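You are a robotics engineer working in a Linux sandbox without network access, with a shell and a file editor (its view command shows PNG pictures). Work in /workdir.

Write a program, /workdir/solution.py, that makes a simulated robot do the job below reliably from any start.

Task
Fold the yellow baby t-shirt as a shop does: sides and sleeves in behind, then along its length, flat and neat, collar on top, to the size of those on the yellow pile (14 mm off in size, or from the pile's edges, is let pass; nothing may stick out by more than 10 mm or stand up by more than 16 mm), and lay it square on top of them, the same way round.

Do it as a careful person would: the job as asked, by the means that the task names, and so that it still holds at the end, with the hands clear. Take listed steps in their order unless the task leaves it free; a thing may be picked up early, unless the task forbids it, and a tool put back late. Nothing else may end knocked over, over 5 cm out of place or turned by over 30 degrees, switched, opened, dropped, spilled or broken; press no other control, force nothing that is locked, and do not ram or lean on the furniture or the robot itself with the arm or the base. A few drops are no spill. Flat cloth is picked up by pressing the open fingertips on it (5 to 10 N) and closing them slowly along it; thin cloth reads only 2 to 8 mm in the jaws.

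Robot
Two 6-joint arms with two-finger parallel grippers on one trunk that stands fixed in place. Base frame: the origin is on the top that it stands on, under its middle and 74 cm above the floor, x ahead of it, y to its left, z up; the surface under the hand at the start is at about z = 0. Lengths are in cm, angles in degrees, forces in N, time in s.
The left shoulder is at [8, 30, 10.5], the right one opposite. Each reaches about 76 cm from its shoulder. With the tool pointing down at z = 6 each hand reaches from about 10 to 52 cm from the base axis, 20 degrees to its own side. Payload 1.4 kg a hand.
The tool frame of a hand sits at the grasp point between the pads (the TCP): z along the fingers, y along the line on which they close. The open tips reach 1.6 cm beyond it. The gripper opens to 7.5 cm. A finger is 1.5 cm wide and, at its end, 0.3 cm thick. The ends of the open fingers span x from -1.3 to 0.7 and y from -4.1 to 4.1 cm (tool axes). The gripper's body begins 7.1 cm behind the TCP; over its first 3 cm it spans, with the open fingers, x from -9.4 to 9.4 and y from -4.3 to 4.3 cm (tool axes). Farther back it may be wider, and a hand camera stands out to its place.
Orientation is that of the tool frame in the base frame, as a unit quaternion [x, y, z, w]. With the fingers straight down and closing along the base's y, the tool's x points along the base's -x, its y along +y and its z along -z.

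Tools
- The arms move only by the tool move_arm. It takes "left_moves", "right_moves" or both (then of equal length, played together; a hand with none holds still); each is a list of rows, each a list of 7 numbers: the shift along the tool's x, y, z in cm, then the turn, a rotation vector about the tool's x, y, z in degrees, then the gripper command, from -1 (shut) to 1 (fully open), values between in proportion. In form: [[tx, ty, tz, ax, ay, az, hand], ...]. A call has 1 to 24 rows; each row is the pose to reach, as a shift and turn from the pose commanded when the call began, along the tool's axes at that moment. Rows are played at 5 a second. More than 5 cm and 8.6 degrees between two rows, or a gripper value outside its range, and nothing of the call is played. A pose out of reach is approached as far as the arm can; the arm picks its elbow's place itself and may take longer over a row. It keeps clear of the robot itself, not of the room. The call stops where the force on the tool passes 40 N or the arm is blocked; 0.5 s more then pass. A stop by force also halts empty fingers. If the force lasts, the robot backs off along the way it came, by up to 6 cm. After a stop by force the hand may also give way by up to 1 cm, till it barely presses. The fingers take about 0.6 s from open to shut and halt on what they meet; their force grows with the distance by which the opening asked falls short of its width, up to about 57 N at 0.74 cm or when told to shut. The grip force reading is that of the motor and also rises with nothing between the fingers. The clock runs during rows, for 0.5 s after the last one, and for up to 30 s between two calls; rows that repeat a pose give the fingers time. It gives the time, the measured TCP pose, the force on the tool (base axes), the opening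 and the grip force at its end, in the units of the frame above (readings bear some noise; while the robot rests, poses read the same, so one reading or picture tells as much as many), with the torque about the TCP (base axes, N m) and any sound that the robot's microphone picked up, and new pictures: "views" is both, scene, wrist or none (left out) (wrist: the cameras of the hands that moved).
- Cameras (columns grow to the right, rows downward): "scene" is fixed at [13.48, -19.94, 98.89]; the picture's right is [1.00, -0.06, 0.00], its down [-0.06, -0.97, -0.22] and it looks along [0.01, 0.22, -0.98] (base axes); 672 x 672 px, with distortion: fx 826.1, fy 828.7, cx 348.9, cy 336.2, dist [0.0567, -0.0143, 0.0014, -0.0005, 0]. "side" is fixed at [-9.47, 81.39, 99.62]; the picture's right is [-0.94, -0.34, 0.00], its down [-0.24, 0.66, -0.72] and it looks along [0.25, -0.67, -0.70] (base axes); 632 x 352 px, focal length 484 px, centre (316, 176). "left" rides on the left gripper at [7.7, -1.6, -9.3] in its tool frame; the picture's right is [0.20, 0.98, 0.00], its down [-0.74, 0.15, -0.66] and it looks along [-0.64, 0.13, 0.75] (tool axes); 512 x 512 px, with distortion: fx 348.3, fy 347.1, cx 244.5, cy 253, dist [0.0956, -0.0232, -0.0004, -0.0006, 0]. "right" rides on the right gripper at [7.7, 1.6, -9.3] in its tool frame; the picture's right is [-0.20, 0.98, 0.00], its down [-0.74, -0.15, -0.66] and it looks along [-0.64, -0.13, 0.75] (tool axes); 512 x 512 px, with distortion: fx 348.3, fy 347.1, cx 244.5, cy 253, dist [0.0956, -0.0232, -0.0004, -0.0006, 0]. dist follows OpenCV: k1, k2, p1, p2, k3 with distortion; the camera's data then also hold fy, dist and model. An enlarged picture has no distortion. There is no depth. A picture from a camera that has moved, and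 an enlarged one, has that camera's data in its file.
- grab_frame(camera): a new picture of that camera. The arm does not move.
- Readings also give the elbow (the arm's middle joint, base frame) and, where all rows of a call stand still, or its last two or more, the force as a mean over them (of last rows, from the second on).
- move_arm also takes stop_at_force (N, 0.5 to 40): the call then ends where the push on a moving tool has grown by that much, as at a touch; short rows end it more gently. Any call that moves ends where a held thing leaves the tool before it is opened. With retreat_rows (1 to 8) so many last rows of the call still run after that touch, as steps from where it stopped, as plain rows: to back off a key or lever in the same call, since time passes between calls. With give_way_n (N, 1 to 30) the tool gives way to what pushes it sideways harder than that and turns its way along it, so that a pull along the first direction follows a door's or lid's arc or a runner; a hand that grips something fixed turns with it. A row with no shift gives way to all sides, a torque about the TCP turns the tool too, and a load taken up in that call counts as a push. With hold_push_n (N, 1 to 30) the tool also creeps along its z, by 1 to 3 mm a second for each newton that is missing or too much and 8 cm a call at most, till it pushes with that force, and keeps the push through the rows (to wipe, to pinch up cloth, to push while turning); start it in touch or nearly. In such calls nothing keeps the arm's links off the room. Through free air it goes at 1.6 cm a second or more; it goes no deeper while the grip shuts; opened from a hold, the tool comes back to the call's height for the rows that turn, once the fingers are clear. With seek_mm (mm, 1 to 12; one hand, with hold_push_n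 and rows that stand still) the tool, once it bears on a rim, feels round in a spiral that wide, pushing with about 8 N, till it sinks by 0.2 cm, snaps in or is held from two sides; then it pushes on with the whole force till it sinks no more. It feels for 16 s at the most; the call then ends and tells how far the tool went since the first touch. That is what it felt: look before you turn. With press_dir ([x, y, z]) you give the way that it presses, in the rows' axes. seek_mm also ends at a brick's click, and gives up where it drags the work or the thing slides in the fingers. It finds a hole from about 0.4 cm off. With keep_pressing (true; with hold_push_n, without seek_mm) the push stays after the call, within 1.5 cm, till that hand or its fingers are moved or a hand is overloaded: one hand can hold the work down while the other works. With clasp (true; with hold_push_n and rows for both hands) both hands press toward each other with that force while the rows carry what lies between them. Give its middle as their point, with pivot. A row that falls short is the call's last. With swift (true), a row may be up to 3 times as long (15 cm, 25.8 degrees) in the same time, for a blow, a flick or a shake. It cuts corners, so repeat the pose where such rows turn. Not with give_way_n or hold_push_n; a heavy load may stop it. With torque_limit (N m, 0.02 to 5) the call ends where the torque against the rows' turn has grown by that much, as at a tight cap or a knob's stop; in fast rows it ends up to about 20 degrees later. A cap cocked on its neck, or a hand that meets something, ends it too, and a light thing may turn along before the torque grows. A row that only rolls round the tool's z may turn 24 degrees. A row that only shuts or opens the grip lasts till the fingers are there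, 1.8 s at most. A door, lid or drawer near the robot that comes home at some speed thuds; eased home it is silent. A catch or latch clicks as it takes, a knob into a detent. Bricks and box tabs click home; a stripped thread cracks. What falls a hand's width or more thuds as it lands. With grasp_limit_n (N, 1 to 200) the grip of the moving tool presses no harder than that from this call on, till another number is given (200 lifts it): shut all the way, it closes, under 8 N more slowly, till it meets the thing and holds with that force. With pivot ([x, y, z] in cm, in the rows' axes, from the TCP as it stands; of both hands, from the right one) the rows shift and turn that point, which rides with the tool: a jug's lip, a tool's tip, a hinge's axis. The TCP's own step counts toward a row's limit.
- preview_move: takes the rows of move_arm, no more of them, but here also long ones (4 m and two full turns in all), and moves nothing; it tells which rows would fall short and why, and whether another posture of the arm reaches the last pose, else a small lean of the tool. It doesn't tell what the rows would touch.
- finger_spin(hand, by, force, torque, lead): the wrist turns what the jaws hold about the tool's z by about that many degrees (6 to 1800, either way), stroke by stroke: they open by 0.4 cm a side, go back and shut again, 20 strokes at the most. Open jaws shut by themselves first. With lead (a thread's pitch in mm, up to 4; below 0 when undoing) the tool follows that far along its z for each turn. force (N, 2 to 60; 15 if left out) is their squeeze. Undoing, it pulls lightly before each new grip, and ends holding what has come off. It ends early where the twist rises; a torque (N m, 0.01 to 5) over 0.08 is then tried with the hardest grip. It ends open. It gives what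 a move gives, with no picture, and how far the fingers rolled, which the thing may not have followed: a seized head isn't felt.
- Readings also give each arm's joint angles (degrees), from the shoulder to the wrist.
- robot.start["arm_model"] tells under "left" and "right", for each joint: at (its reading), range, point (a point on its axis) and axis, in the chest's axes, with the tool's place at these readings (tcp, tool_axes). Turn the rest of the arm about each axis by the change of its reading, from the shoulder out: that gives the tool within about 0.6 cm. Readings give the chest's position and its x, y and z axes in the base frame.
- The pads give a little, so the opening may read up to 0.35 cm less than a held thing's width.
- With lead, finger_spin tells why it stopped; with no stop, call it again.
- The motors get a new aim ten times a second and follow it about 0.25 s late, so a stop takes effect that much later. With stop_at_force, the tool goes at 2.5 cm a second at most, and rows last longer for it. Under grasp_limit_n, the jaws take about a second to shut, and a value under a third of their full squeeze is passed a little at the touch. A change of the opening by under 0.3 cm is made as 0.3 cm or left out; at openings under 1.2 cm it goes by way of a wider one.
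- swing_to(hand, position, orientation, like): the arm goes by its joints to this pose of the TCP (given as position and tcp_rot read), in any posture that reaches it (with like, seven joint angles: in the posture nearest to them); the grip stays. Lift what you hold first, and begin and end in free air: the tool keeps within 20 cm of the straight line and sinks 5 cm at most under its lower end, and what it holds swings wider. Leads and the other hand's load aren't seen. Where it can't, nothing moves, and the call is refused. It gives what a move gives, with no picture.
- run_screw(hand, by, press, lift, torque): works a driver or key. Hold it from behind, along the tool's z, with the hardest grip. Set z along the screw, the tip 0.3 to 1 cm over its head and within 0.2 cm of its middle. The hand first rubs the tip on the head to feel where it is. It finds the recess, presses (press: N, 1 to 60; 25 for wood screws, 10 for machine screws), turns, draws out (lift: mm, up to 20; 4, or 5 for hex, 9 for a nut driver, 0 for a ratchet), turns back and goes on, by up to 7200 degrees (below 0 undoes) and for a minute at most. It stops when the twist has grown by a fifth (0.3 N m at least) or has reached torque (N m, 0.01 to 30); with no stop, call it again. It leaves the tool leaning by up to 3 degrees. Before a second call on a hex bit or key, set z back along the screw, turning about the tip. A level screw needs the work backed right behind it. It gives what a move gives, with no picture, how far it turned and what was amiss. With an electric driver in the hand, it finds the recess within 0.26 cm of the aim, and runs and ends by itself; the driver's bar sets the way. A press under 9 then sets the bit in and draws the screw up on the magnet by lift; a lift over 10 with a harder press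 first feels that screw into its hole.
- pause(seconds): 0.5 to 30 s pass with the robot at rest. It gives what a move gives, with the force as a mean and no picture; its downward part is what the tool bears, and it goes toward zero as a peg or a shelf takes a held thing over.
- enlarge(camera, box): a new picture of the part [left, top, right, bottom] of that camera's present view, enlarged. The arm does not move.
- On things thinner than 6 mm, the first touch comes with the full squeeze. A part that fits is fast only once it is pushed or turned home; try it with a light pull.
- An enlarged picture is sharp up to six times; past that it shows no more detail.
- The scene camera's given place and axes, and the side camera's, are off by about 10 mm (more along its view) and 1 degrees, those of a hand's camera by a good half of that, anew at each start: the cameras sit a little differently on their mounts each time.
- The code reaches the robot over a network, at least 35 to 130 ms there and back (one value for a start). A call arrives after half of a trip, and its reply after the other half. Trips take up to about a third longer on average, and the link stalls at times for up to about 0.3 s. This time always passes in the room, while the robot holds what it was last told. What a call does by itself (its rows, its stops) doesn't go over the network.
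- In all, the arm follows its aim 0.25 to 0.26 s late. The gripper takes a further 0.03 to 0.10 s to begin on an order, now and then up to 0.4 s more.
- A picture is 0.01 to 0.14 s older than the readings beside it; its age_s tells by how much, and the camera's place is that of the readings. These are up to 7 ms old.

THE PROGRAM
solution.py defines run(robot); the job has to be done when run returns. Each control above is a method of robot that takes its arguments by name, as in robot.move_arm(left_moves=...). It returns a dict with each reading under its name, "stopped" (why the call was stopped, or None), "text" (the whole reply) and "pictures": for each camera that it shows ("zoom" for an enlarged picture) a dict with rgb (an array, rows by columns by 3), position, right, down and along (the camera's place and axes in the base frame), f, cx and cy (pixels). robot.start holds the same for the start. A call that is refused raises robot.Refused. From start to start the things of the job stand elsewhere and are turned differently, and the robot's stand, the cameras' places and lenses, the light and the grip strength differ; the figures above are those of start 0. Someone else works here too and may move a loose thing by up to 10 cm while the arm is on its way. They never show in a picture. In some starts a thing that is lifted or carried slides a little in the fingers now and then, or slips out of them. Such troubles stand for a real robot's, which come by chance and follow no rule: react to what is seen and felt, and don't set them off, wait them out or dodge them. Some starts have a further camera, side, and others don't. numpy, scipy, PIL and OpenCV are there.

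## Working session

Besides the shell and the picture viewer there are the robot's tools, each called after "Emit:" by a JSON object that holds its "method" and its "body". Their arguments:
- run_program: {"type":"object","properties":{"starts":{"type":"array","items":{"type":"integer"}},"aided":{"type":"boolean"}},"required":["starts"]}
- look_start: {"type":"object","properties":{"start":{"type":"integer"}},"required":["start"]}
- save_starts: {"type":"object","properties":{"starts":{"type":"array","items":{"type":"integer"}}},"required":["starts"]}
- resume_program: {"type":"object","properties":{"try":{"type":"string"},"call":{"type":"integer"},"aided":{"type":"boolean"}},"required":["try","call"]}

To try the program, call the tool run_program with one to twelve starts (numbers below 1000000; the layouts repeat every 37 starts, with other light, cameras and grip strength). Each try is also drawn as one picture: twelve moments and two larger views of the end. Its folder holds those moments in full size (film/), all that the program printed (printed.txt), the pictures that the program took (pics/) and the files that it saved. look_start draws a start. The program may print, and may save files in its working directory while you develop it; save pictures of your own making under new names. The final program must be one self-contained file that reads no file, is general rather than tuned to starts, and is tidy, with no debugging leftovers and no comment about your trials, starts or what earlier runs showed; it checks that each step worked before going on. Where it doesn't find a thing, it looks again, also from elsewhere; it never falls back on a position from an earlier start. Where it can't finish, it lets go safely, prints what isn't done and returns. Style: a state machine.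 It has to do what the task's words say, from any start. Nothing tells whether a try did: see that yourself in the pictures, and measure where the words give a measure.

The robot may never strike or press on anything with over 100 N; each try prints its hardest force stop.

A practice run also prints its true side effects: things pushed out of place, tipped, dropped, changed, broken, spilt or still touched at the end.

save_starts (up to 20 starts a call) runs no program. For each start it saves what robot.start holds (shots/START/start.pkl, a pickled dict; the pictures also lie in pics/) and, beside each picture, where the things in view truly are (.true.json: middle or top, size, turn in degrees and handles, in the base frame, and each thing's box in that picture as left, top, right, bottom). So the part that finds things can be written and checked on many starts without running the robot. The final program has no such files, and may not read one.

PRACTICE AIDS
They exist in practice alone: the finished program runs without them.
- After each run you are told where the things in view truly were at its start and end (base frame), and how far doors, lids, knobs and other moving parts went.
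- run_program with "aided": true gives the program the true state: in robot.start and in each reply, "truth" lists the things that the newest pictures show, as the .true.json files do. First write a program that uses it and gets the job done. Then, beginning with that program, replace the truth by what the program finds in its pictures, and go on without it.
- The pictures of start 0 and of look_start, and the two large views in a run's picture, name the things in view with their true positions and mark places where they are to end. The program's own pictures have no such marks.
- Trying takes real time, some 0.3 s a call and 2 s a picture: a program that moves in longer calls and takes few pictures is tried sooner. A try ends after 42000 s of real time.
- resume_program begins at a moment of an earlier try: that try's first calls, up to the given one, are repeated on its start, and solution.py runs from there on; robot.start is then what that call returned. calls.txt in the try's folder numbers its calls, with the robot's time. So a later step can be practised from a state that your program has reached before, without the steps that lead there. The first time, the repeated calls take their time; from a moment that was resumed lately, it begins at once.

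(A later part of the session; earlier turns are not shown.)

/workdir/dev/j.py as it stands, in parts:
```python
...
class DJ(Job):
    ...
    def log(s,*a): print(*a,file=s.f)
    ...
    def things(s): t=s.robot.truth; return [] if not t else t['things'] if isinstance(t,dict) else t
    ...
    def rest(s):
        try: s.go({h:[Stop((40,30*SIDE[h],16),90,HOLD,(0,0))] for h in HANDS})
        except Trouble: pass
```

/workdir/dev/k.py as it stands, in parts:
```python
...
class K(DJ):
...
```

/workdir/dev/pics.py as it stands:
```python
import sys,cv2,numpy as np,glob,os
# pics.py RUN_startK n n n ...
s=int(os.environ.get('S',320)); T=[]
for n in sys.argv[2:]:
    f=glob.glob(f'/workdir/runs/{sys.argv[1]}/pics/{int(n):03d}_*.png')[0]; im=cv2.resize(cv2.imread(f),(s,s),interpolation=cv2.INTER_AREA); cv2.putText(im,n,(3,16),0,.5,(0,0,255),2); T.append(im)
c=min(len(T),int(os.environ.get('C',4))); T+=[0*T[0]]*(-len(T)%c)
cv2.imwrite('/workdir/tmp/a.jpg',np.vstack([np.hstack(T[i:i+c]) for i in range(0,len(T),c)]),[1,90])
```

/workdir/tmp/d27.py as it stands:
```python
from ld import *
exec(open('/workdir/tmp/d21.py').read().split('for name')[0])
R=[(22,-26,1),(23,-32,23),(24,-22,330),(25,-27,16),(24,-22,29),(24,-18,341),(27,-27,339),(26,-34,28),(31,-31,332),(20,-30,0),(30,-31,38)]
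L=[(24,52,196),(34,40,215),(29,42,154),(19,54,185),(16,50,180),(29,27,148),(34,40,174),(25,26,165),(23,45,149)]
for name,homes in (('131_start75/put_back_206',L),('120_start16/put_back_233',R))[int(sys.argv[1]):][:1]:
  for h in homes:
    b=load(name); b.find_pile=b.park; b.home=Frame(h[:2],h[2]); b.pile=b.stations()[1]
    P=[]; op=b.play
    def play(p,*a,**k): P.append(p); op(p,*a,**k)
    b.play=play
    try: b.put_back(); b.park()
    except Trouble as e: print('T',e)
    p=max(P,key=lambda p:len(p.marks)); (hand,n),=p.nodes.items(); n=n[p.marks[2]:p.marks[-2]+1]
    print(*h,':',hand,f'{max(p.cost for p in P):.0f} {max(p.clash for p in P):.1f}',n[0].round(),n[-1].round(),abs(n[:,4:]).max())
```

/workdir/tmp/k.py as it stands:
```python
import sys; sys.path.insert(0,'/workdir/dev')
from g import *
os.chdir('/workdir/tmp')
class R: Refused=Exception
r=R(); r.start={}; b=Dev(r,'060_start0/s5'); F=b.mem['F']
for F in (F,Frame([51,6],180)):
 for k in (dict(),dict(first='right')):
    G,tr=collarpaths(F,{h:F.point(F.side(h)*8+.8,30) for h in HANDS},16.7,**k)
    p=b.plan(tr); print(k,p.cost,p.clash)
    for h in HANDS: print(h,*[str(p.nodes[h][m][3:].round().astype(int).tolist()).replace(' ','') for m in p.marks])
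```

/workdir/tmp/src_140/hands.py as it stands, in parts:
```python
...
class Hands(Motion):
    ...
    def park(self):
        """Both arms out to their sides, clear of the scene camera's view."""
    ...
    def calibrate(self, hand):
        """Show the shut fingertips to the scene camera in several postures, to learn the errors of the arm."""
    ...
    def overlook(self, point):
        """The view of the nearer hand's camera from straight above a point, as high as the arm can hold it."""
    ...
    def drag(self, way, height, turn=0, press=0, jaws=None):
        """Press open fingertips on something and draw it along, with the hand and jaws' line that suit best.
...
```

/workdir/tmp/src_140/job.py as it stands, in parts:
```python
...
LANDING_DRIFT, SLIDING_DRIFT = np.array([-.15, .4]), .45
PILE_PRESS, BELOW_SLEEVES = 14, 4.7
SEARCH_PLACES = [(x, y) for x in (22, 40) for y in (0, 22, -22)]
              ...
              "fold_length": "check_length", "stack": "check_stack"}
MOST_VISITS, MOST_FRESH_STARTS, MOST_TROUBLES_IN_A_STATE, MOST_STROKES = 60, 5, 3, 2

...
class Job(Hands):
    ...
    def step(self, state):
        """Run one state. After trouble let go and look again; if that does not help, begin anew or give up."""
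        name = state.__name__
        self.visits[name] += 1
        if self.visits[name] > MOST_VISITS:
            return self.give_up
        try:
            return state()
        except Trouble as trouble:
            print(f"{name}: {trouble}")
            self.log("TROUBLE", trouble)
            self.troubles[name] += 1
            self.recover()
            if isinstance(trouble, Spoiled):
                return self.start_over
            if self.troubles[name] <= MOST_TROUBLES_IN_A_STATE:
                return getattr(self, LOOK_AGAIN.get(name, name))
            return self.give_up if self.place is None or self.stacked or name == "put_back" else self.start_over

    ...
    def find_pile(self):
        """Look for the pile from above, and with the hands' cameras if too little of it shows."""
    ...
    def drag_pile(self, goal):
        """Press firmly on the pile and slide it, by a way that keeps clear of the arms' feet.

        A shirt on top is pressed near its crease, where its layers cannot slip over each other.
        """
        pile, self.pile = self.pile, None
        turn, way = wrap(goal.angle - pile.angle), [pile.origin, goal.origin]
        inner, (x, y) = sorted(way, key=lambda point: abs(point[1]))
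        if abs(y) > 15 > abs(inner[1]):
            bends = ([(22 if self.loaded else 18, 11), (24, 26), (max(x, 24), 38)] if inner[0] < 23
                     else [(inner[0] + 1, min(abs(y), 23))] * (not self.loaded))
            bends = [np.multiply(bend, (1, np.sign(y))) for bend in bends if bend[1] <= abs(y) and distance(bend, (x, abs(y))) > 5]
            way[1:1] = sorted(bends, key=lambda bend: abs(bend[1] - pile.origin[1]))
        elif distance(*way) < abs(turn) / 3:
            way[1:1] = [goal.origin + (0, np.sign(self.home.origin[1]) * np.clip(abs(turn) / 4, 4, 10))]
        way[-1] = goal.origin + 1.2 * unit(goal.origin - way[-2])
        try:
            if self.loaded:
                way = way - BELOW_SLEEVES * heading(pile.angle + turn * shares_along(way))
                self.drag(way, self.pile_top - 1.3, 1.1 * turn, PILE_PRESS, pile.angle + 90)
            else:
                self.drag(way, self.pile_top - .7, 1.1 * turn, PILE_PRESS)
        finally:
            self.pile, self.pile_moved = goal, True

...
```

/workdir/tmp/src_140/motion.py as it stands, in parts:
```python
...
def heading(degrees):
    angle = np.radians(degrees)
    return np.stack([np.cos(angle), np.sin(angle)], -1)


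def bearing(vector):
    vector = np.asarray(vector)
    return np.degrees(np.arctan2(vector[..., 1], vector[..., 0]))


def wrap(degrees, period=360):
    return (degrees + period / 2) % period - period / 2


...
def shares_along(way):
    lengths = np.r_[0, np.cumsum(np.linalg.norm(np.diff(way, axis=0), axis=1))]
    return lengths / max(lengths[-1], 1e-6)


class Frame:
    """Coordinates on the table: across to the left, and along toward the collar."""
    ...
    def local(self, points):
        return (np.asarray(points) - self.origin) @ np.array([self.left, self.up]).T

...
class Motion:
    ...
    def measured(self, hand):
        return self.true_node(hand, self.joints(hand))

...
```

```bash
cd /workdir; for k in 2003 2016 2010; do grep -A8 "Traceback" runs/141_start$k/log.txt; grep EXP runs/141_start$k/log.txt; echo; done
```

```text
EXP 0 180 tip0 [-0.2  0. ] tip [-0.1 -0.3] [ 5.2 -7.   3.8] f [-7.6 11.9 17.5] moved [ 0.5 -1.9] 0 [4.7, 3.0, 1.0] [[-1.3, 0.3], [-0.5, 0.7]]
EXP 0 0 tip0 [-0.2 -0.1] tip [-0.5  0.4] [ 5.3  7.7 -1.6] f [-6.9 15.4 16.2] moved [-0.2  2.4] 1 [4.6, 3.0, 1.0] [[-1.4, 0.4], [-0.6, 0.8]]
EXP 1.5 180 tip0 [-0.2 -1.7] tip [-0. -2.] [ 5.2 -7.   3.7] f [-7.5 12.1 17.2] moved [ 0.4 -1.6] -1 [4.7, 3.0, 1.0] [[-1.3, 0.3], [-0.6, 0.8]]
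EXP 0 0 tip0 [-0.2 -0. ] tip [-0.3  0.3] [ 5.3  7.4 -1.9] f [-6.6 15.1 16.3] moved [-0.3  2.7] 1 [4.6, 3.0, 1.0] [[-1.3, 0.4], [-0.6, 0.8]]
EXP 0 90 tip0 [-0.1 -0.2] tip [ 0.1 -0.3] [5.6 3.8 6.5] f [-6.2 17.6 16.3] moved [ 3.  -0.1] -1 [4.6, 3.0, 1.0] [[-1.3, 0.3], [-0.5, 0.7]]
EXP 0 -90 tip0 [-0.2  0.1] tip [-0.5  0.1] [ 5.2 -0.1 -0.3] f [-9.4 12.1 17.6] moved [-4.7  0.3] 1 [4.6, 3.0, 1.0] [[-1.4, 0.3], [-0.6, 0.7]]
EXP 3 180 tip0 [-0.2 -3.1] tip [-0.1 -3.5] [ 5.2 -6.8  3.6] f [-7.5 11.1 17.3] moved [ 0.5 -1.7] 0 [4.7, 3.0, 1.0] [[-1.3, 0.3], [-0.6, 0.7]]
EXP 0 0 tip0 [-0.2  0.1] tip [-0.4  0.5] [ 5.4  7.8 -1.1] f [-7.2 18.9 17.4] moved [-0.3  2.6] 0 [4.6, 3.0, 1.0] [[-1.3, 0.4], [-0.5, 0.8]]
EXP 4.7 120 tip0 [-0.2 -4.9] tip [ 0.1 -5.1] [5.5 1.2 6.5] f [-5.6 14.8 16. ] moved [ 2.5 -1.6] -1 [4.7, 3.0, 1.0] [[-1.3, 0.3], [-0.6, 0.8]]
EXP 0 -60 tip0 [-0.3 -0.1] tip [-0.6  0.2] [ 5.2  1.7 -0.3] f [-5.5 15.3 19.1] moved [-3.9  2.2] 0 [4.6, 3.0, 1.0] [[-1.3, 0.3], [-0.5, 0.7]]
EXP 4.7 180 tip0 [-0.2 -4.8] tip [ 0.1 -5.1] [ 5.2 -6.2  3.4] f [-7.5 11.9 16.9] moved [ 0.4 -2. ] 0 [4.7, 3.0, 1.0] [[-1.3, 0.4], [-0.5, 0.8]]

EXP 0 180 tip0 [ 0.  -0.3] tip [-0.2 -0.6] [  5.4 -10.2  -3.7] f [-8.3 11.5 17.3] moved [0. 0.] 0 [4.6, 3.0, 1.0] [[-0.5, 0.3], [0.3, 0.9]]
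EXP 0 0 tip0 [ 0.  -0.2] tip [-0.  -0.1] [5.5 7.9 4.6] f [-6.6 13.8 15.6] moved [-0.4  2.1] 10 [4.6, 3.0, 1.0] [[-0.9, 0.0], [-0.2, 0.6]]
EXP 1.5 180 tip0 [ 0.  -1.7] tip [-0.2 -2.1] [ 5.4 -9.2 -5.5] f [-8.5 11.9 16. ] moved [-0.1 -0.1] 0 [4.6, 3.0, 1.0] [[-0.8, -0.0], [-0.1, 0.5]]
EXP 0 0 tip0 [ 0.  -0.3] tip [-0.  -0.4] [5.5 7.9 5.8] f [-5.6 11.9  9. ] moved [0.1 2.1] 7 [4.6, 3.0, 1.0] [[-0.7, -0.1], [-0.1, 0.6]]
EXP 0 90 tip0 [ 0.1 -0.2] tip [ 0.1 -0.2] [ 5.3 -0.7  0.7] f [-5.6 12.3 15.9] moved [4.9 0.5] -1 [4.6, 3.0, 1.0] [[-0.8, -0.1], [-0.1, 0.4]]
EXP 0 -90 tip0 [ 0.1 -0.2] tip [-0.1 -0.2] [ 5.7  4.5 -3.5] f [-7.4 15.  16.7] moved [-3.7 -0.3] 1 [4.6, 3.0, 1.0] [[-0.7, -0.2], [-0.0, 0.5]]
EXP 3 180 tip0 [-0.  -3.3] tip [-0.3 -3.4] [ 5.3 -7.9 -6.4] f [-9.5 10.3 16.5] moved [ 0.  -0.6] 0 [4.6, 3.0, 1.0] [[-0.7, -0.1], [-0.1, 0.4]]
EXP 0 0 tip0 [ 0.  -0.2] tip [0.2 0.2] [5.5 7.5 5.1] f [-6.2 14.9 16.6] moved [0.3 2. ] 0 [4.6, 3.0, 1.0] [[-0.7, -0.1], [-0.1, 0.4]]
EXP 4.7 120 tip0 [-0.  -4.9] tip [ 0.  -4.9] [ 5.3 -3.4 -0.6] f [-7.1 16.8 16.9] moved [ 3.5 -1. ] -1 [4.6, 3.0, 1.0] [[-0.7, -0.1], [-0.2, 0.5]]
EXP 0 -60 tip0 [ 0.1 -0.2] tip [-0.1 -0. ] [ 5.7  7.8 -1. ] f [-7.8 15.2 16.7] moved [-2.8  0.7] 0 [4.6, 3.0, 1.0] [[-0.6, -0.0], [-0.0, 0.5]]
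EXP 4.7 180 tip0 [ 0.1 -4.9] tip [-0.2 -5.1] [ 5.4 -7.6 -6.2] f [-7.9 11.8 14.9] moved [-0.1 -0.8] 0 [4.7, 3.0, 1.0] [[-0.7, -0.1], [-0.0, 0.5]]

Traceback (most recent call last):
  File "solution.py", line 21, in run
    slack=wrap(b.measured(hand)-b.aim[hand])*(MOST_LAG>0); b.send({hand:b.aim[hand]+np.linspace(0,slack,5)[1:]}); b.shift({hand:(0,0,9)},4)
                                                                                                                  ~~~~~~~^^^^^^^^^^^^^^^^^^
  File "/workdir/src/motion.py", line 425, in shift
    self.send({h: self.aim[h] + np.linspace(0, np.r_[by, 0, 0, 0], rows + 1)[1:] for h, by in shifts.items()},
    ~~~~~~~~~^^^^^^^^^^^^^^^^^^^^^^^^^^^^^^^^^^^^^^^^^^^^^^^^^^^^^^^^^^^^^^^^^^^^^^^^^^^^^^^^^^^^^^^^^^^^^^^^^
EXP 0 180 tip0 [-0.   0.2] tip [-0.2 -0.2] [ 5.3 -1.2  0.5] f [-3.5 13.1 14. ] moved [-0.5 -2.9] -13 [4.6, 3.0, 1.0] [[-0.5, 0.4], [-0.0, 0.9]]
EXP 0 0 tip0 [-0.   0.2] tip [-0.   0.5] [  5.4 -11.3  -0.3] f [-8.  12.7 17. ] moved [0. 0.] 1 [4.6, 3.0, 1.0] [[-0.5, 0.4], [-0.0, 0.9]]
EXP 1.5 180 tip0 [-0.  -1.3] tip [-0.1 -1.8] [ 5.3 -6.7  0.3] f [-7.2 18.6 17.6] moved [ 0.1 -1.8] 1 [4.6, 3.0, 1.0] [[-0.5, 0.4], [-0.0, 0.9]]
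```

```bash
cd /workdir; for k in 135 136 137 138; do echo == $k; tail -n +3 runs/${k}_start75/solution.py | cut -c1-260; grep -v "plan cost\|OVER" runs/${k}_start75/log.txt | cut -c1-150 | head -14; done; grep -A5 "STATE put_back" runs/131_start76/log.txt | cut -c1-140 | head -8
```

```text
== 135
def run(robot):
    b=K(robot,'131_start75/put_back_206'); b.n=0; b.rel('before'); b.drive('put_back',limit=1); b.park(); b.overlook(b.pile.origin); b.rel('after'); b.rest()
REL before ? [('yellow', False)]
STATE put_back call 210
PILE [16.1 -1.1] 177
  #214 t=542 w=202 |l [22.4 48.1  5.8] d=[-0.8 -5.5  2.3] [20.  0.  0.] o=7.5 f=14.5
  #215 t=544 w=234 |l [22.7 52.1  5.9] d=[-1.3 -5.5  2.4] [19.  0.  0.] o=7.5 f=11.8
  #216 t=545 w=260 |l [23.  53.9  6. ] d=[-1.5 -5.3  2.4] [19.  0.  0.] o=7.5 f=10.3
  #217 t=546 w=281 |l [23.2 53.6  6.5] d=[ 0.2 -0.3  3. ] [20.  0.  0.] o=7.5 f=19.3
  #218 t=548 w=297 |l [23.  53.9 12.3] d=[ 0.   0.1 -0.3] [20.  0.  8.] o=7.5 f=-1.8
  #219 t=550 w=299 |l [15.  50.2 13.9] d=[ 0.   0.2 -0.1] [66.  1. 10.] o=7.5 f=2.3
  #220 t=554 w=303 |l [21.5 52.1 19.7] d=[ 0.   0.1 -0. ] [178.  28.   4.] o=7.5 f=0.4
REL after pile [22.1, 47.2] 201 | mid -2.3,-2.0 n -5.2,6.4 c -8.2,-9.0 4.4,-8.7 -10.6,4.6 6.3,5.4 z 9.6 | low -0.3,0.3 0.4,1.0
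  #222 t=561 w=308 |l [40.  29.9 16. ] d=[ 0.  -0.1  0. ] [ 0. 14.  0.] o=7.5 f=1.5 |r [ 40.  -29.9  16.1] d=[-0.   0.1  0.1] [-0. 14.  0.] o=7.45 f=1
== 136
def nextvar():
    for i in range(99):
        try: os.mkdir(f'/workdir/tmp/var/{i}'); return i
        except FileExistsError: pass
def run(robot):
    v=nextvar(); b=K(robot,'131_start75/put_back_206'); b.n=0; b.log('VAR',v)
    pile=Frame((16.1,-1.1),177); b.pile=None; h='left'
    press,jaws,op,along,across=[(12,90,7.5,0,0),(12,0,7.5,0,0),(12,90,7.5,-5,0),(6,90,7.5,0,0),(14,90,0,0,0)][v]
    p0=pile.point(across,along); way=[p0+np.array([6,19])*s for s in np.linspace(0,1,5)]
    tips=[at(p,6.7-GIVE*press*distance(p,b.arm[h].base)) for p in way]
    plan=b.plan({h:rubbing([(t,pile.angle+jaws) for t in tips],10.7-tips[0][2])})
    if v==0:
        for i in range(2,7):
            b.play(plan,i,opening=op); b.n+=1; cv2.imwrite(f'p{b.n:02d}.jpg',robot.grab_frame(camera=h)['pictures'][h]['rgb'][...,::-1])
    else: b.play(plan,-2,opening=op)
    slack=wrap(b.measured(h)-b.aim[h])*(MOST_LAG>0); b.send({h:b.aim[h]+np.linspace(0,slack,4)[1:]})
    b.shift({h:(0,0,8)},rows=3); b.pile=Frame(pile.origin+(5,16),177); b.overlook(b.pile.origin); b.rel('after')
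VAR 0
  #208 t=527 w=33 |l [16.1 -1.2  7. ] d=[ 0.  -0.1  2.5] [-3.  0.  0.] o=7.5 f=15.7
  #209 t=529 w=50 |l [17.2  0.5  7.3] d=[-0.4 -3.2  2.5] [-3.  0.  0.] o=7.45 f=14.4
  #210 t=530 w=70 |l [18.9  5.5  6.9] d=[-0.2 -2.9  1.9] [-3.  0.  0.] o=7.45 f=10.7
  #211 t=532 w=102 |l [20.6 10.9  6.7] d=[ 0.  -2.2  1.6] [-3.  0.  0.] o=7.47 f=9.8
  #212 t=533 w=133 |l [22.3 15.7  6.3] d=[ 0.2 -2.2  1. ] [-3.  0.  0.] o=7.5 f=6.8
  #213 t=534 w=151 |l [22.1 15.3  6.5] d=[-0.2 -0.4  1.2] [-3.  0.  0.] o=7.47 f=7.3
  #214 t=536 w=160 |l [22.2 15.5 13.4] d=[-0.1 -0.2  0. ] [-3.  0.  0.] o=7.5 f=-2.8
  #215 t=539 w=164 |l [23.4 14.1 18.6] d=[ 0.1  0.  -0.1] [ 88.   4. -28.] o=7.5 f=3.3
REL after pile [20.2, 10.2] 180 | mid -1.7,-1.5 n -4.3,6.9 c -8.0,-8.5 4.7,-8.6 -10.4,5.5 6.7,5.4 z 9.6 | low -0.6,0.5 0.0,0.9
== 137
def nextvar():
    for i in range(99):
        try: os.mkdir(f'/workdir/tmp/var/{i}'); return i
        except FileExistsError: pass
def run(robot):
    v=nextvar(); b=K(robot,'131_start75/put_back_206'); b.n=0; b.log('VAR',v)
    pile=Frame((16.1,-1.1),177); b.pile=None; h='left'
    press,jaws,op,along,across=[(12,90,7.5,0,0),(12,0,7.5,0,0),(12,90,7.5,-5,0),(6,90,7.5,0,0),(14,90,0,0,0)][v]
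    p0=pile.point(across,along); way=[p0+np.array([6,19])*s for s in np.linspace(0,1,5)]
    tips=[at(p,6.7-GIVE*press*distance(p,b.arm[h].base)) for p in way]
    plan=b.plan({h:rubbing([(t,pile.angle+jaws) for t in tips],10.7-tips[0][2])})
    if v==0:
        for i in range(2,7):
            b.play(plan,i,opening=op); b.n+=1; cv2.imwrite(f'p{b.n:02d}.jpg',robot.grab_frame(camera=h)['pictures'][h]['rgb'][...,::-1])
    else: b.play(plan,-2,opening=op)
    slack=wrap(b.measured(h)-b.aim[h])*(MOST_LAG>0); b.send({h:b.aim[h]+np.linspace(0,slack,4)[1:]})
    b.shift({h:(0,0,8)},rows=3); b.pile=Frame(pile.origin+(5,16),177); b.overlook(b.pile.origin); b.rel('after')
VAR 1
  #208 t=530 w=58 |l [22.6 14.4  6.9] d=[ 0.5 -3.5  1.6] [-93.   0.   0.] o=7.5 f=14.1
  #209 t=532 w=71 |l [22.6 14.   6.7] d=[-0.1 -0.4  1.4] [-92.   0.   0.] o=7.5 f=12.1
  #210 t=533 w=80 |l [22.6 14.3 13.2] d=[-0.1 -0.1 -0.2] [-92.   0.   0.] o=7.5 f=-2.7
  #212 t=539 w=86 |l [23.4 14.  18.8] d=[ 0.1 -0.1  0.1] [ 88.   4. -28.] o=7.5 f=1.3
REL after pile [22.3, 14.3] 178 | mid 1.2,-0.8 n 0.2,8.1 c -6.0,-8.0 7.8,-8.0 -6.3,7.0 8.2,6.6 z 9.4 | low -1.0,0.1 -0.5,0.7
== 138
def nextvar():
    for i in range(99):
        try: os.mkdir(f'/workdir/tmp/var/{i}'); return i
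        except FileExistsError: pass
def run(robot):
    v=nextvar(); b=K(robot,'131_start75/put_back_206'); b.n=0; b.log('VAR',v)
    pile=Frame((16.1,-1.1),177); b.pile=None; h='left'
    press,jaws,op,along,across=[(12,90,7.5,0,0),(12,0,7.5,0,0),(12,90,7.5,-5,0),(6,90,7.5,0,0),(14,90,0,0,0)][v]
    p0=pile.point(across,along); way=[p0+np.array([6,19])*s for s in np.linspace(0,1,5)]
    tips=[at(p,6.7-GIVE*press*distance(p,b.arm[h].base)) for p in way]
    plan=b.plan({h:rubbing([(t,pile.angle+jaws) for t in tips],10.7-tips[0][2])})
    if v==0:
        for i in range(2,7):
            b.play(plan,i,opening=op); b.n+=1; cv2.imwrite(f'p{b.n:02d}.jpg',robot.grab_frame(camera=h)['pictures'][h]['rgb'][...,::-1])
    else: b.play(plan,-2,opening=op)
    slack=wrap(b.measured(h)-b.aim[h])*(MOST_LAG>0); b.send({h:b.aim[h]+np.linspace(0,slack,4)[1:]})
    b.shift({h:(0,0,8)},rows=3); b.pile=Frame(pile.origin+(5,16),177); b.overlook(b.pile.origin); b.rel('after')
VAR 2
  #208 t=530 w=79 |l [27.1 15.   7. ] d=[ 0.  -2.6  2. ] [-3.  0.  0.] o=7.45 f=12.0
  #209 t=532 w=96 |l [27.  14.6  6.8] d=[-0.1 -0.4  1.7] [-2.  0.  0.] o=7.5 f=11.2
  #210 t=533 w=109 |l [27.1 14.9 12.9] d=[-0.  -0.2 -0.1] [-2.  0.  0.] o=7.5 f=-2.8
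  #211 t=536 w=113 |l [23.4 14.  18.8] d=[ 0.1 -0.1  0.1] [ 88.   4. -28.] o=7.5 f=2.0
REL after pile [21.9, 14.9] 181 | mid 1.1,-1.0 n 0.2,7.8 c -6.1,-8.1 7.7,-8.2 -6.2,6.9 8.1,6.4 z 9.3 | low -0.7,0.4 -0.2,0.7
STATE put_back call 210
PILE [38.6  1.2] 357
  plan cost=6 clash=-1.4
  #214 t=568 w=5230 |r [ 25.3 -31.7   6.5] d=[2.4 1.7 1.2] [26.  0.  0.] o=7.51 f=12.2
  #215 t=569 w=5289 |r [ 23.3 -33.6   6.6] d=[2.7 1.5 1.3] [27.  0.  0.] o=7.51 f=13.4
  #216 t=571 w=5352 |r [ 23.6 -33.4   6.6] d=[0.3 0.2 1.3] [26.  0.  0.] o=7.49 f=12.7
--
STATE put_back call 217
```

```bash
cd /workdir; cat dev/ed.py | head -20; cat > tmp/e41.py <<'E'
p='/workdir/src/job.py'; s=open(p).read()
def sub(a,b):
    global s
    assert s.count(a)==1,a; s=s.replace(a,b)
sub("PILE_PRESS, BELOW_SLEEVES = 14, 4.7","PILE_PRESS = 13")
sub("        A shirt on top is pressed near its crease, where its layers cannot slip over each other.\n",
    "        On a shirt, the fingers go side by side, since one that led would bear all the load and roll the layers off.\n")
sub("""                way = way - BELOW_SLEEVES * heading(pile.angle + turn * shares_along(way))
                self.drag(way, self.pile_top - 1.3, 1.1 * turn, PILE_PRESS, pile.angle + 90)
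""","""                abreast = wrap(bearing(way[-1] - way[0]) + 90 - pile.angle - turn / 2, 180)
                self.drag(way, self.pile_top - 1.3, 1.1 * turn, PILE_PRESS, pile.angle + np.clip(abreast, -25, 25))
""")
sub("(22 if self.loaded else 18, 11)","(20 if self.loaded else 18, 11)")
sub("MOST_VISITS, MOST_FRESH_STARTS, MOST_TROUBLES_IN_A_STATE, MOST_STROKES = 60, 5, 3, 2",
    "MOST_VISITS, MOST_FRESH_STARTS, MOST_TROUBLES_IN_A_STATE, MOST_STROKES, MOST_SECONDS = 60, 5, 3, 2, 1400")
sub("        if self.visits[name] > MOST_VISITS:\n","        if self.visits[name] > MOST_VISITS or self.reading[\"time_s\"] > MOST_SECONDS and not self.loaded:\n")
open(p,'w').write(s)
E
python3 tmp/e41.py; grep -n "shares_along" src/*.py; grep -n "self.reading\b" src/motion.py | head -5
cat > solution.py <<'E'
import sys; sys.path.insert(0,'/workdir/dev')
from k import *
def run(robot):
    b=K(robot)
    try:
        hand='left'; b.calibrate(hand); b.park()
        def shirts(p):
            b.overlook(p); T=sorted((x for x in b.things() if x['name'].startswith('folded')),key=lambda x:-x['centre'][2])
            G=Frame(T[0]['centre'][:2],T[0]['yaw']+90); return G,[(*G.local(x['centre'][:2]).round(1).tolist(),x['yaw']-T[0]['yaw']) for x in T[1:]]
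        b.find_pile(); F,L=shirts(b.pile.origin); b.log('EXP',F.origin,F.angle,L)
        for goal,j in (((30,58),0),((30,30),0),((30,58),0),((30,30),90),((30,58),90)):
            b.pile=None; b.drag([F.origin,np.array(goal,float)],5.3,0,13,j); b.pile=Frame(goal,F.angle); m=b.measured(hand)
            F,L=shirts(b.pile.origin); b.log('EXP',goal,j,round(m[3]+90),F.origin,F.angle,L)
    except Exception: b.log(traceback.format_exc()); print('CRASH')
    b.rest()
E
cd tmp/dry && export PYTHONPATH=$PYTHONPATH:/workdir/tmp; (timeout 200 python3 ../d27.py 0 > ../o0.txt 2>&1 &) ; (timeout 200 python3 ../d27.py 1 > ../o1.txt 2>&1 &)
```

```text
def sub(f,old,new):
    s=open(f).read(); assert old in s,(f,old[:50]); open(f,'w').write(s.replace(old,new))
def between(f,a,b,new):
    s=open(f).read(); i=s.index(a); j=s.index(b,i) if b else len(s); open(f,'w').write(s[:i]+new+s[j:])
M,V,H,J=('/workdir/src/'+n+'.py' for n in('motion','vision','hands','job')); D='/workdir/dev/j.py'
src/hands.py:249:        plans, shares = [], shares_along(way)
src/motion.py:48:def shares_along(way):
238:        self.robot, self.reading = robot, robot.start
247:        return self.reading[hand + "_opening"]
250:        rotation = Rotation.from_quat([self.reading[hand + "_tcp_rot"]])
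251:        return np.array(self.reading[hand + "_position"]) + rotation.apply(TIP), rotation
442:                self.reading = self.robot.move_arm(**moves, **options, views=views if count <= 24 else "none")
```

Emit:
{"method": "run_program", "body": {"starts": [2003,2016], "aided": true}}

```text
start 2003: the program ran to its end; ended at 161 s after 61 calls; force stops 0; side effects: tee pile was pushed out of place; tee pile was pushed out of place; picture: runs/142_start2003/film.png
truly, at the start (base frame, cm): yellow baby t-shirt middle [23.8, 10.9, 1.7], its own corners (two of the hem, then the upper outer ends) [[21.7, 7.1, 0.2], [25.4, 9.1, 0.2], [18.3, 19.4, 0.2], [31.4, 10.5, 1.2]], the middle of its top edge [24.3, 2.1, 0.3], 35% lying open; folded baby t-shirt middle [29.3, 41.5, 5.0], turned 64.0 degrees; folded baby t-shirt middle [29.5, 42.7, 3.0], turned 65.0 degrees; aloe sample pack middle [34.5, -44.5, 1.2], turned 94.0 degrees; folded baby t-shirt middle [28.8, 42.2, 1.0], turned 62.0 degrees; rose sample pack middle [25.0, -44.5, 1.2], turned 85.0 degrees; camomile sample pack middle [15.5, -44.5, 1.2], turned 92.0 degrees; teal sample box inner wall middle [25.0, -58.2, 0.2], turned to -0.0 degrees (shut 90.0, open 0.0); teal sample box wall top middle [25.0, -60.9, 0.2], turned to -0.0 degrees (shut 90.0, open 0.0)
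truly, at the end (base frame, cm): yellow baby t-shirt middle [21.8, 1.2, 1.7], its own corners (two of the hem, then the upper outer ends) [[18.2, -1.3, 0.2], [22.8, -1.4, 0.2], [19.6, 11.6, 0.1], [29.3, -1.9, 1.1]], the middle of its top edge [19.6, -6.5, 0.3], 34% lying open; aloe sample pack middle [34.5, -44.5, 1.2], turned 94.0 degrees; folded baby t-shirt middle [31.0, 12.7, 1.0], turned 65.0 degrees; rose sample pack middle [25.0, -44.5, 1.2], turned 85.0 degrees; folded baby t-shirt middle [29.9, 57.2, 3.0], turned 67.0 degrees; folded baby t-shirt middle [29.2, 56.7, 1.0], turned 63.0 degrees; teal sample box inner wall middle [25.0, -58.2, 0.2], turned to -0.0 degrees (shut 90.0, open 0.0); teal sample box wall top middle [25.0, -60.9, 0.2], turned to -0.0 degrees (shut 90.0, open 0.0)
truly, parts that move: teal sample box inner wall turns from 90 (shut) to 0 (open) degrees: -0 at the start, -0 to -0 on the way, -0 at the end; teal sample box wall top turns from 90 (shut) to 0 (open) degrees: -0 at the start, -0 to -0 on the way, -0 at the end

start 2016: the program ran to its end; ended at 79 s after 38 calls; force stops 0; side effects: tee pile tipped; tee pile tipped; tee pile tipped; tee pile on the floor; tee pile on the floor; tee pile on the floor; picture: runs/142_start2016/film.png
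truly, at the start (base frame, cm): yellow baby t-shirt middle [27.8, 6.1, 1.7], its own corners (two of the hem, then the upper outer ends) [[26.2, 2.1, 0.2], [29.5, 4.4, 0.2], [21.4, 13.8, 0.2], [35.4, 6.5, 1.2]], the middle of its top edge [29.3, -2.6, 0.3], 35% lying open; folded baby t-shirt middle [25.7, 36.3, 5.0], turned 113.0 degrees; folded baby t-shirt middle [25.2, 36.6, 3.0], turned 114.0 degrees; folded baby t-shirt middle [25.0, 35.6, 1.0], turned 112.0 degrees; aloe sample pack middle [39.5, -49.5, 1.2], turned 94.0 degrees; rose sample pack middle [30.0, -49.5, 1.2], turned 85.0 degrees; camomile sample pack middle [20.5, -49.5, 1.2], turned 92.0 degrees
truly, at the end (base frame, cm): yellow baby t-shirt middle [27.8, 6.1, 1.7], its own corners (two of the hem, then the upper outer ends) [[26.2, 2.1, 0.2], [29.5, 4.4, 0.2], [21.4, 13.8, 0.2], [35.4, 6.5, 1.2]], the middle of its top edge [29.3, -2.6, 0.3], 35% lying open; aloe sample pack middle [39.5, -49.5, 1.2], turned 94.0 degrees
CRASH
```

```bash
cd /workdir; for k in 2003 2016; do grep -A8 "Traceback" runs/142_start$k/log.txt; grep EXP runs/142_start$k/log.txt; echo; done; cat tmp/o0.txt tmp/o1.txt
```

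```text
EXP [29.3 41.5] 154.0 [(-1.2, 0.3, 1.0), (-0.4, 0.8, -2.0)]
EXP (30, 58) 0 180 [29.8 57.3] 152.0 [(-1.2, 0.3, 1.0), (-0.4, 0.8, -1.0)]
EXP (30, 30) 0 180 [30.2 57.6] 155.0 [(16.2, -8.3, 0.0), (0.8, 0.3, -4.0)]
EXP (30, 58) 0 180 [30.2 57.6] 155.0 [(16.2, -8.3, 0.0), (0.8, 0.3, -4.0)]
EXP (30, 30) 90 90 [30.3 30.3] 156.0 [(16.3, -7.9, -1.0), (0.7, 0.4, -4.0)]
EXP (30, 58) 90 91 [29.9 57.2] 157.0 [(0.7, 0.4, -4.0)]

Traceback (most recent call last):
  File "solution.py", line 13, in run
    F,L=shirts(b.pile.origin); b.log('EXP',goal,j,round(m[3]+90),F.origin,F.angle,L)
        ~~~~~~^^^^^^^^^^^^^^^
  File "solution.py", line 9, in shirts
    G=Frame(T[0]['centre'][:2],T[0]['yaw']+90); return G,[(*G.local(x['centre'][:2]).round(1).tolist(),x['yaw']-T[0]['yaw']) for x in T[1:]]
            ~^^^
IndexError: list index out of range

EXP [25.7 36.3] 203.0 [(-0.5, 0.3, 1.0), (0.4, 0.9, -1.0)]
    F,L=shirts(b.pile.origin); b.log('EXP',goal,j,round(m[3]+90),F.origin,F.angle,L)

24 52 196 : left 2 -1.3 [ 17.   1.   4. -61.   0.   0.] [ 24.  53.   5. -43.   0.   0.] 0.0
34 40 215 : left 4 -1.6 [  17.    1.    4. -115.    0.    0.] [ 35.  41.   4. -76.   0.   0.] 0.0
29 42 154 : left 2 -1.5 [ 17.   1.   4. -48.   0.   0.] [ 29.  43.   5. -77.   0.   0.] 0.0
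19 54 185 : left 2 -1.3 [ 17.   1.   4. -49.   0.   0.] [ 19.  55.   5. -44.   0.   0.] 0.0
16 50 180 : left 2 -1.4 [ 17.   1.   4. -43.   0.   0.] [ 15.  51.   5. -43.   0.   0.] 0.0
29 27 148 : left 10 -1.5 [  17.    1.    4. -101.    0.    0.] [  30.   27.    5. -121.    0.    0.] 0.0
34 40 174 : left 2 -1.5 [ 17.   1.   4. -66.   0.   0.] [ 35.  41.   4. -72.   0.   0.] 0.0
25 26 165 : left 3 -1.4 [  17.    1.    4. -100.    0.    0.] [  25.   27.    5. -117.    0.    0.] 0.0
23 45 149 : left 2 -1.4 [ 17.   1.   4. -37.   0.   0.] [ 23.  46.   5. -71.   0.   0.] 0.0
22 -26 1 : right 13 -1.3 [39.  0.  3. 65.  0.  8.] [ 21. -27.   6.  66.   0.   0.] 8.0
23 -32 23 : right 14 -1.4 [39.  0.  3. 65.  0.  8.] [ 22. -33.   5.  90.   0.   0.] 8.0
24 -22 330 : right 14 -1.6 [39.  0.  3. 70.  0.  8.] [ 23. -23.   5.  37.   0.   0.] 8.0
25 -27 16 : right 13 -1.5 [39.  0.  3. 65.  0.  8.] [ 24. -28.   5.  83.   0.   0.] 8.0
24 -22 29 : right 13 -1.5 [39.  0.  3. 65.  0.  8.] [ 23. -23.   5.  97.   0.   0.] 8.0
24 -18 341 : left 10 -1.2 [ 39.   0.   3. 425.   0.   0.] [ 23. -19.   3. 404.  -8.  -8.] 8.0
27 -27 339 : right 13 -1.4 [39.  0.  3. 76.  0.  8.] [ 26. -28.   5.  53.   0.   0.] 8.0
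26 -34 28 : right 14 -1.6 [39.  0.  3. 65.  0.  8.] [ 26. -35.   5.  96.   0.   0.] 8.0
31 -31 332 : right 8 -1.2 [39.  0.  3. 89.  0.  8.] [ 31. -32.   5.  58.   0.   0.] 8.0
20 -30 0 : right 14 -1.3 [39.  0.  3. 65.  0.  8.] [ 19. -31.   6.  65.   0.   0.] 8.0
30 -31 38 : right 14 -1.6 [39.  0.  3. 65.  0.  8.] [ 30. -32.   5. 107.   0.   0.] 8.0
```

```bash
cd /workdir; ls runs/142_start2003/pics | grep png | tail -9 | tr '\n' ' '; S=300 C=4 python3 dev/pics.py 142_start2003 $(ls runs/142_start2003/pics | grep left.png | tail -6 | head -4 | cut -c1-3)
```

```text
029_scene.png 031_scene.png 034_left.png 036_left.png 045_left.png 052_left.png 057_left.png 067_left.png 076_left.png 
```

View /workdir/tmp/a.jpg

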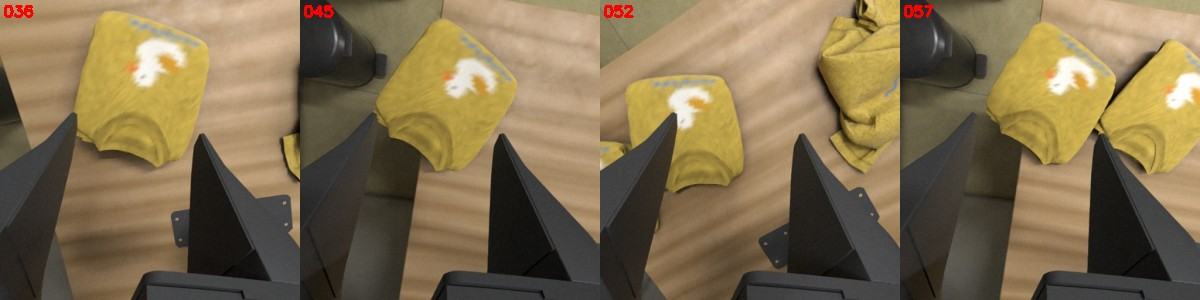

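```bash
cd /workdir; python3 - <<'E'
s=open('solution.py').read()
s=s.replace("(((30,58),0),((30,30),0),((30,58),0),((30,30),90),((30,58),90))","(((30,48),0),((30,30),0),((30,48),0),((30,30),90),((30,48),90),((24,30),-20),((33,48),-20),((24,30),70))")
open('solution.py','w').write(s)
E
```

```text
(no output)
```

Emit:
{"method": "run_program", "body": {"starts": [2003,75,13], "aided": true}}

```text
start 2003: the program ran to its end; ended at 212 s after 87 calls; force stops 0; side effects: tee pile was pushed out of place; picture: runs/143_start2003/film.png
truly, at the start (base frame, cm): yellow baby t-shirt middle [23.8, 10.9, 1.7], its own corners (two of the hem, then the upper outer ends) [[21.7, 7.1, 0.2], [25.4, 9.1, 0.2], [18.3, 19.4, 0.2], [31.4, 10.5, 1.2]], the middle of its top edge [24.3, 2.1, 0.3], 35% lying open; folded baby t-shirt middle [29.3, 41.5, 5.0], turned 64.0 degrees; folded baby t-shirt middle [29.5, 42.7, 3.0], turned 65.0 degrees; aloe sample pack middle [34.5, -44.5, 1.2], turned 94.0 degrees; folded baby t-shirt middle [28.8, 42.2, 1.0], turned 62.0 degrees; rose sample pack middle [25.0, -44.5, 1.2], turned 85.0 degrees; camomile sample pack middle [15.5, -44.5, 1.2], turned 92.0 degrees; teal sample box inner wall middle [25.0, -58.2, 0.2], turned to -0.0 degrees (shut 90.0, open 0.0); teal sample box wall top middle [25.0, -60.9, 0.2], turned to -0.0 degrees (shut 90.0, open 0.0)
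truly, at the end (base frame, cm): yellow baby t-shirt middle [23.8, 10.9, 1.7], its own corners (two of the hem, then the upper outer ends) [[21.7, 7.1, 0.2], [25.4, 9.1, 0.2], [18.3, 19.4, 0.2], [31.4, 10.5, 1.2]], the middle of its top edge [24.3, 2.1, 0.3], 35% lying open; folded baby t-shirt middle [25.2, 29.5, 5.0], turned 62.0 degrees; folded baby t-shirt middle [25.5, 30.7, 3.0], turned 63.0 degrees; folded baby t-shirt middle [24.8, 30.2, 1.0], turned 60.0 degrees; aloe sample pack middle [34.5, -44.5, 1.2], turned 94.0 degrees; rose sample pack middle [25.0, -44.5, 1.2], turned 85.0 degrees; teal sample box inner wall middle [25.0, -58.2, 0.2], turned to -0.0 degrees (shut 90.0, open 0.0); teal sample box wall top middle [25.0, -60.9, 0.2], turned to -0.0 degrees (shut 90.0, open 0.0)
truly, parts that move: teal sample box inner wall turns from 90 (shut) to 0 (open) degrees: -0 at the start, -0 to -0 on the way, -0 at the end; teal sample box wall top turns from 90 (shut) to 0 (open) degrees: -0 at the start, -0 to -0 on the way, -0 at the end
CRASH

start 75: the program ran to its end; ended at 222 s after 89 calls; force stops 0; side effects: tee pile was pushed out of place; picture: runs/143_start75/film.png
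truly, at the start (base frame, cm): yellow baby t-shirt middle [22.8, 23.2, 1.7], its own corners (two of the hem, then the upper outer ends) [[19.9, 20.0, 0.2], [23.9, 21.1, 0.2], [19.3, 32.7, 0.2], [30.1, 21.1, 1.2]], the middle of its top edge [21.3, 14.6, 0.3], 35% lying open; aloe sample pack middle [34.5, -34.5, 1.2], turned 94.0 degrees; rose sample pack middle [25.0, -34.5, 1.2], turned 85.0 degrees; teal sample box inner wall middle [25.0, -48.2, 0.2], turned to -0.0 degrees (shut 90.0, open 0.0); camomile sample pack middle [15.5, -34.5, 1.2], turned 92.0 degrees; teal sample box wall top middle [25.0, -50.9, 0.2], turned to -0.0 degrees (shut 90.0, open 0.0); folded baby t-shirt middle [23.5, 52.0, 5.0], turned 106.0 degrees; folded baby t-shirt middle [23.1, 52.1, 3.0], turned 107.0 degrees; folded baby t-shirt middle [22.7, 51.4, 1.0], turned 105.0 degrees; teal sample box front wall middle [25.0, -53.7, 0.2], turned to -0.0 degrees (shut 90.0, open 0.0)
truly, at the end (base frame, cm): yellow baby t-shirt middle [21.0, 14.1, 1.6], its own corners (two of the hem, then the upper outer ends) [[17.7, 11.6, 0.2], [22.3, 11.8, 0.2], [17.6, 21.3, 1.3], [28.6, 11.7, 1.1]], the middle of its top edge [18.7, 6.3, 0.3], 33% lying open; aloe sample pack middle [34.5, -34.5, 1.2], turned 94.0 degrees; folded baby t-shirt middle [24.7, 29.5, 5.0], turned 107.0 degrees; folded baby t-shirt middle [24.5, 29.8, 3.0], turned 108.0 degrees; folded baby t-shirt middle [24.1, 29.0, 1.0], turned 105.0 degrees; rose sample pack middle [25.0, -34.5, 1.2], turned 85.0 degrees; teal sample box inner wall middle [25.0, -48.2, 0.2], turned to -0.0 degrees (shut 90.0, open 0.0); camomile sample pack middle [15.5, -34.5, 1.2], turned 92.0 degrees; teal sample box left front ear middle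 [37.6, -53.6, 0.2], turned to -0.0 degrees (shut 90.0, open 0.0); teal sample box wall top middle [25.0, -50.9, 0.2], turned to -0.0 degrees (shut 90.0, open 0.0); teal sample box front wall middle [25.0, -53.7, 0.2], turned to -0.0 degrees (shut 90.0, open 0.0); teal sample box right front ear middle [12.4, -53.6, 0.2], turned to -0.0 degrees (shut 90.0, open 0.0)
truly, parts that move: teal sample box inner wall turns from 90 (shut) to 0 (open) degrees: -0 at the start, -0 to -0 on the way, -0 at the end; teal sample box wall top turns from 90 (shut) to 0 (open) degrees: -0 at the start, -0 to -0 on the way, -0 at the end; teal sample box front wall turns from 90 (shut) to 0 (open) degrees: -0 at the start, -0 to -0 on the way, -0 at the end; teal sample box right front ear turns from 90 (shut) to 0 (open) degrees: -0 at the start, -0 to -0 on the way, -0 at the end; teal sample box left front ear turns from 90 (shut) to 0 (open) degrees: -0 at the start, -0 to -0 on the way, -0 at the end

start 13: the program ran to its end; ended at 210 s after 81 calls; force stops 0; side effects: tee pile was pushed out of place; picture: runs/143_start13/film.png
truly, at the start (base frame, cm): yellow baby t-shirt middle [27.5, 9.8, 1.7], its own corners (two of the hem, then the upper outer ends) [[25.1, 6.2, 0.2], [28.9, 7.9, 0.2], [22.5, 18.7, 0.2], [35.0, 8.9, 1.2]], the middle of its top edge [27.3, 1.1, 0.3], 35% lying open; aloe sample pack middle [34.5, -39.5, 1.2], turned 94.0 degrees; rose sample pack middle [25.0, -39.5, 1.2], turned 85.0 degrees; folded baby t-shirt middle [28.4, 50.5, 5.0], turned 76.0 degrees; folded baby t-shirt middle [28.4, 52.1, 3.0], turned 77.0 degrees; folded baby t-shirt middle [27.8, 51.7, 1.0], turned 74.0 degrees; camomile sample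 pack middle [15.5, -39.5, 1.2], turned 92.0 degrees; teal sample box inner wall middle [25.0, -53.2, 0.2], turned to -0.0 degrees (shut 90.0, open 0.0); teal sample box wall top middle [25.0, -55.9, 0.2], turned to -0.0 degrees (shut 90.0, open 0.0); teal sample box front wall middle [25.0, -58.7, 0.2], turned to -0.0 degrees (shut 90.0, open 0.0); teal sample box right front ear middle [12.4, -58.6, 0.2], turned to -0.0 degrees (shut 90.0, open 0.0); teal sample box middle [25.0, -69.8, 0.2], turned -180.0 degrees
truly, at the end (base frame, cm): yellow baby t-shirt middle [27.5, 9.8, 1.7], its own corners (two of the hem, then the upper outer ends) [[25.1, 6.2, 0.2], [28.9, 7.9, 0.2], [22.5, 18.7, 0.2], [35.0, 8.9, 1.2]], the middle of its top edge [27.3, 1.1, 0.3], 35% lying open; aloe sample pack middle [34.5, -39.5, 1.2], turned 94.0 degrees; folded baby t-shirt middle [24.3, 29.7, 5.0], turned 78.0 degrees; folded baby t-shirt middle [24.4, 31.4, 3.0], turned 79.0 degrees; folded baby t-shirt middle [23.8, 30.9, 1.0], turned 76.0 degrees; rose sample pack middle [25.0, -39.5, 1.2], turned 85.0 degrees; camomile sample pack middle [15.5, -39.5, 1.2], turned 92.0 degrees; teal sample box inner wall middle [25.0, -53.2, 0.2], turned to -0.0 degrees (shut 90.0, open 0.0); teal sample box wall top middle [25.0, -55.9, 0.2], turned to -0.0 degrees (shut 90.0, open 0.0); teal sample box front wall middle [25.0, -58.7, 0.2], turned to -0.0 degrees (shut 90.0, open 0.0); teal sample box right front ear middle [12.4, -58.6, 0.2], turned to -0.0 degrees (shut 90.0, open 0.0)
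truly, parts that move: teal sample box inner wall turns from 90 (shut) to 0 (open) degrees: -0 at the start, -0 to -0 on the way, -0 at the end; teal sample box wall top turns from 90 (shut) to 0 (open) degrees: -0 at the start, -0 to -0 on the way, -0 at the end; teal sample box front wall turns from 90 (shut) to 0 (open) degrees: -0 at the start, -0 to -0 on the way, -0 at the end; teal sample box right front ear turns from 90 (shut) to 0 (open) degrees: -0 at the start, -0 to -0 on the way, -0 at the end
```

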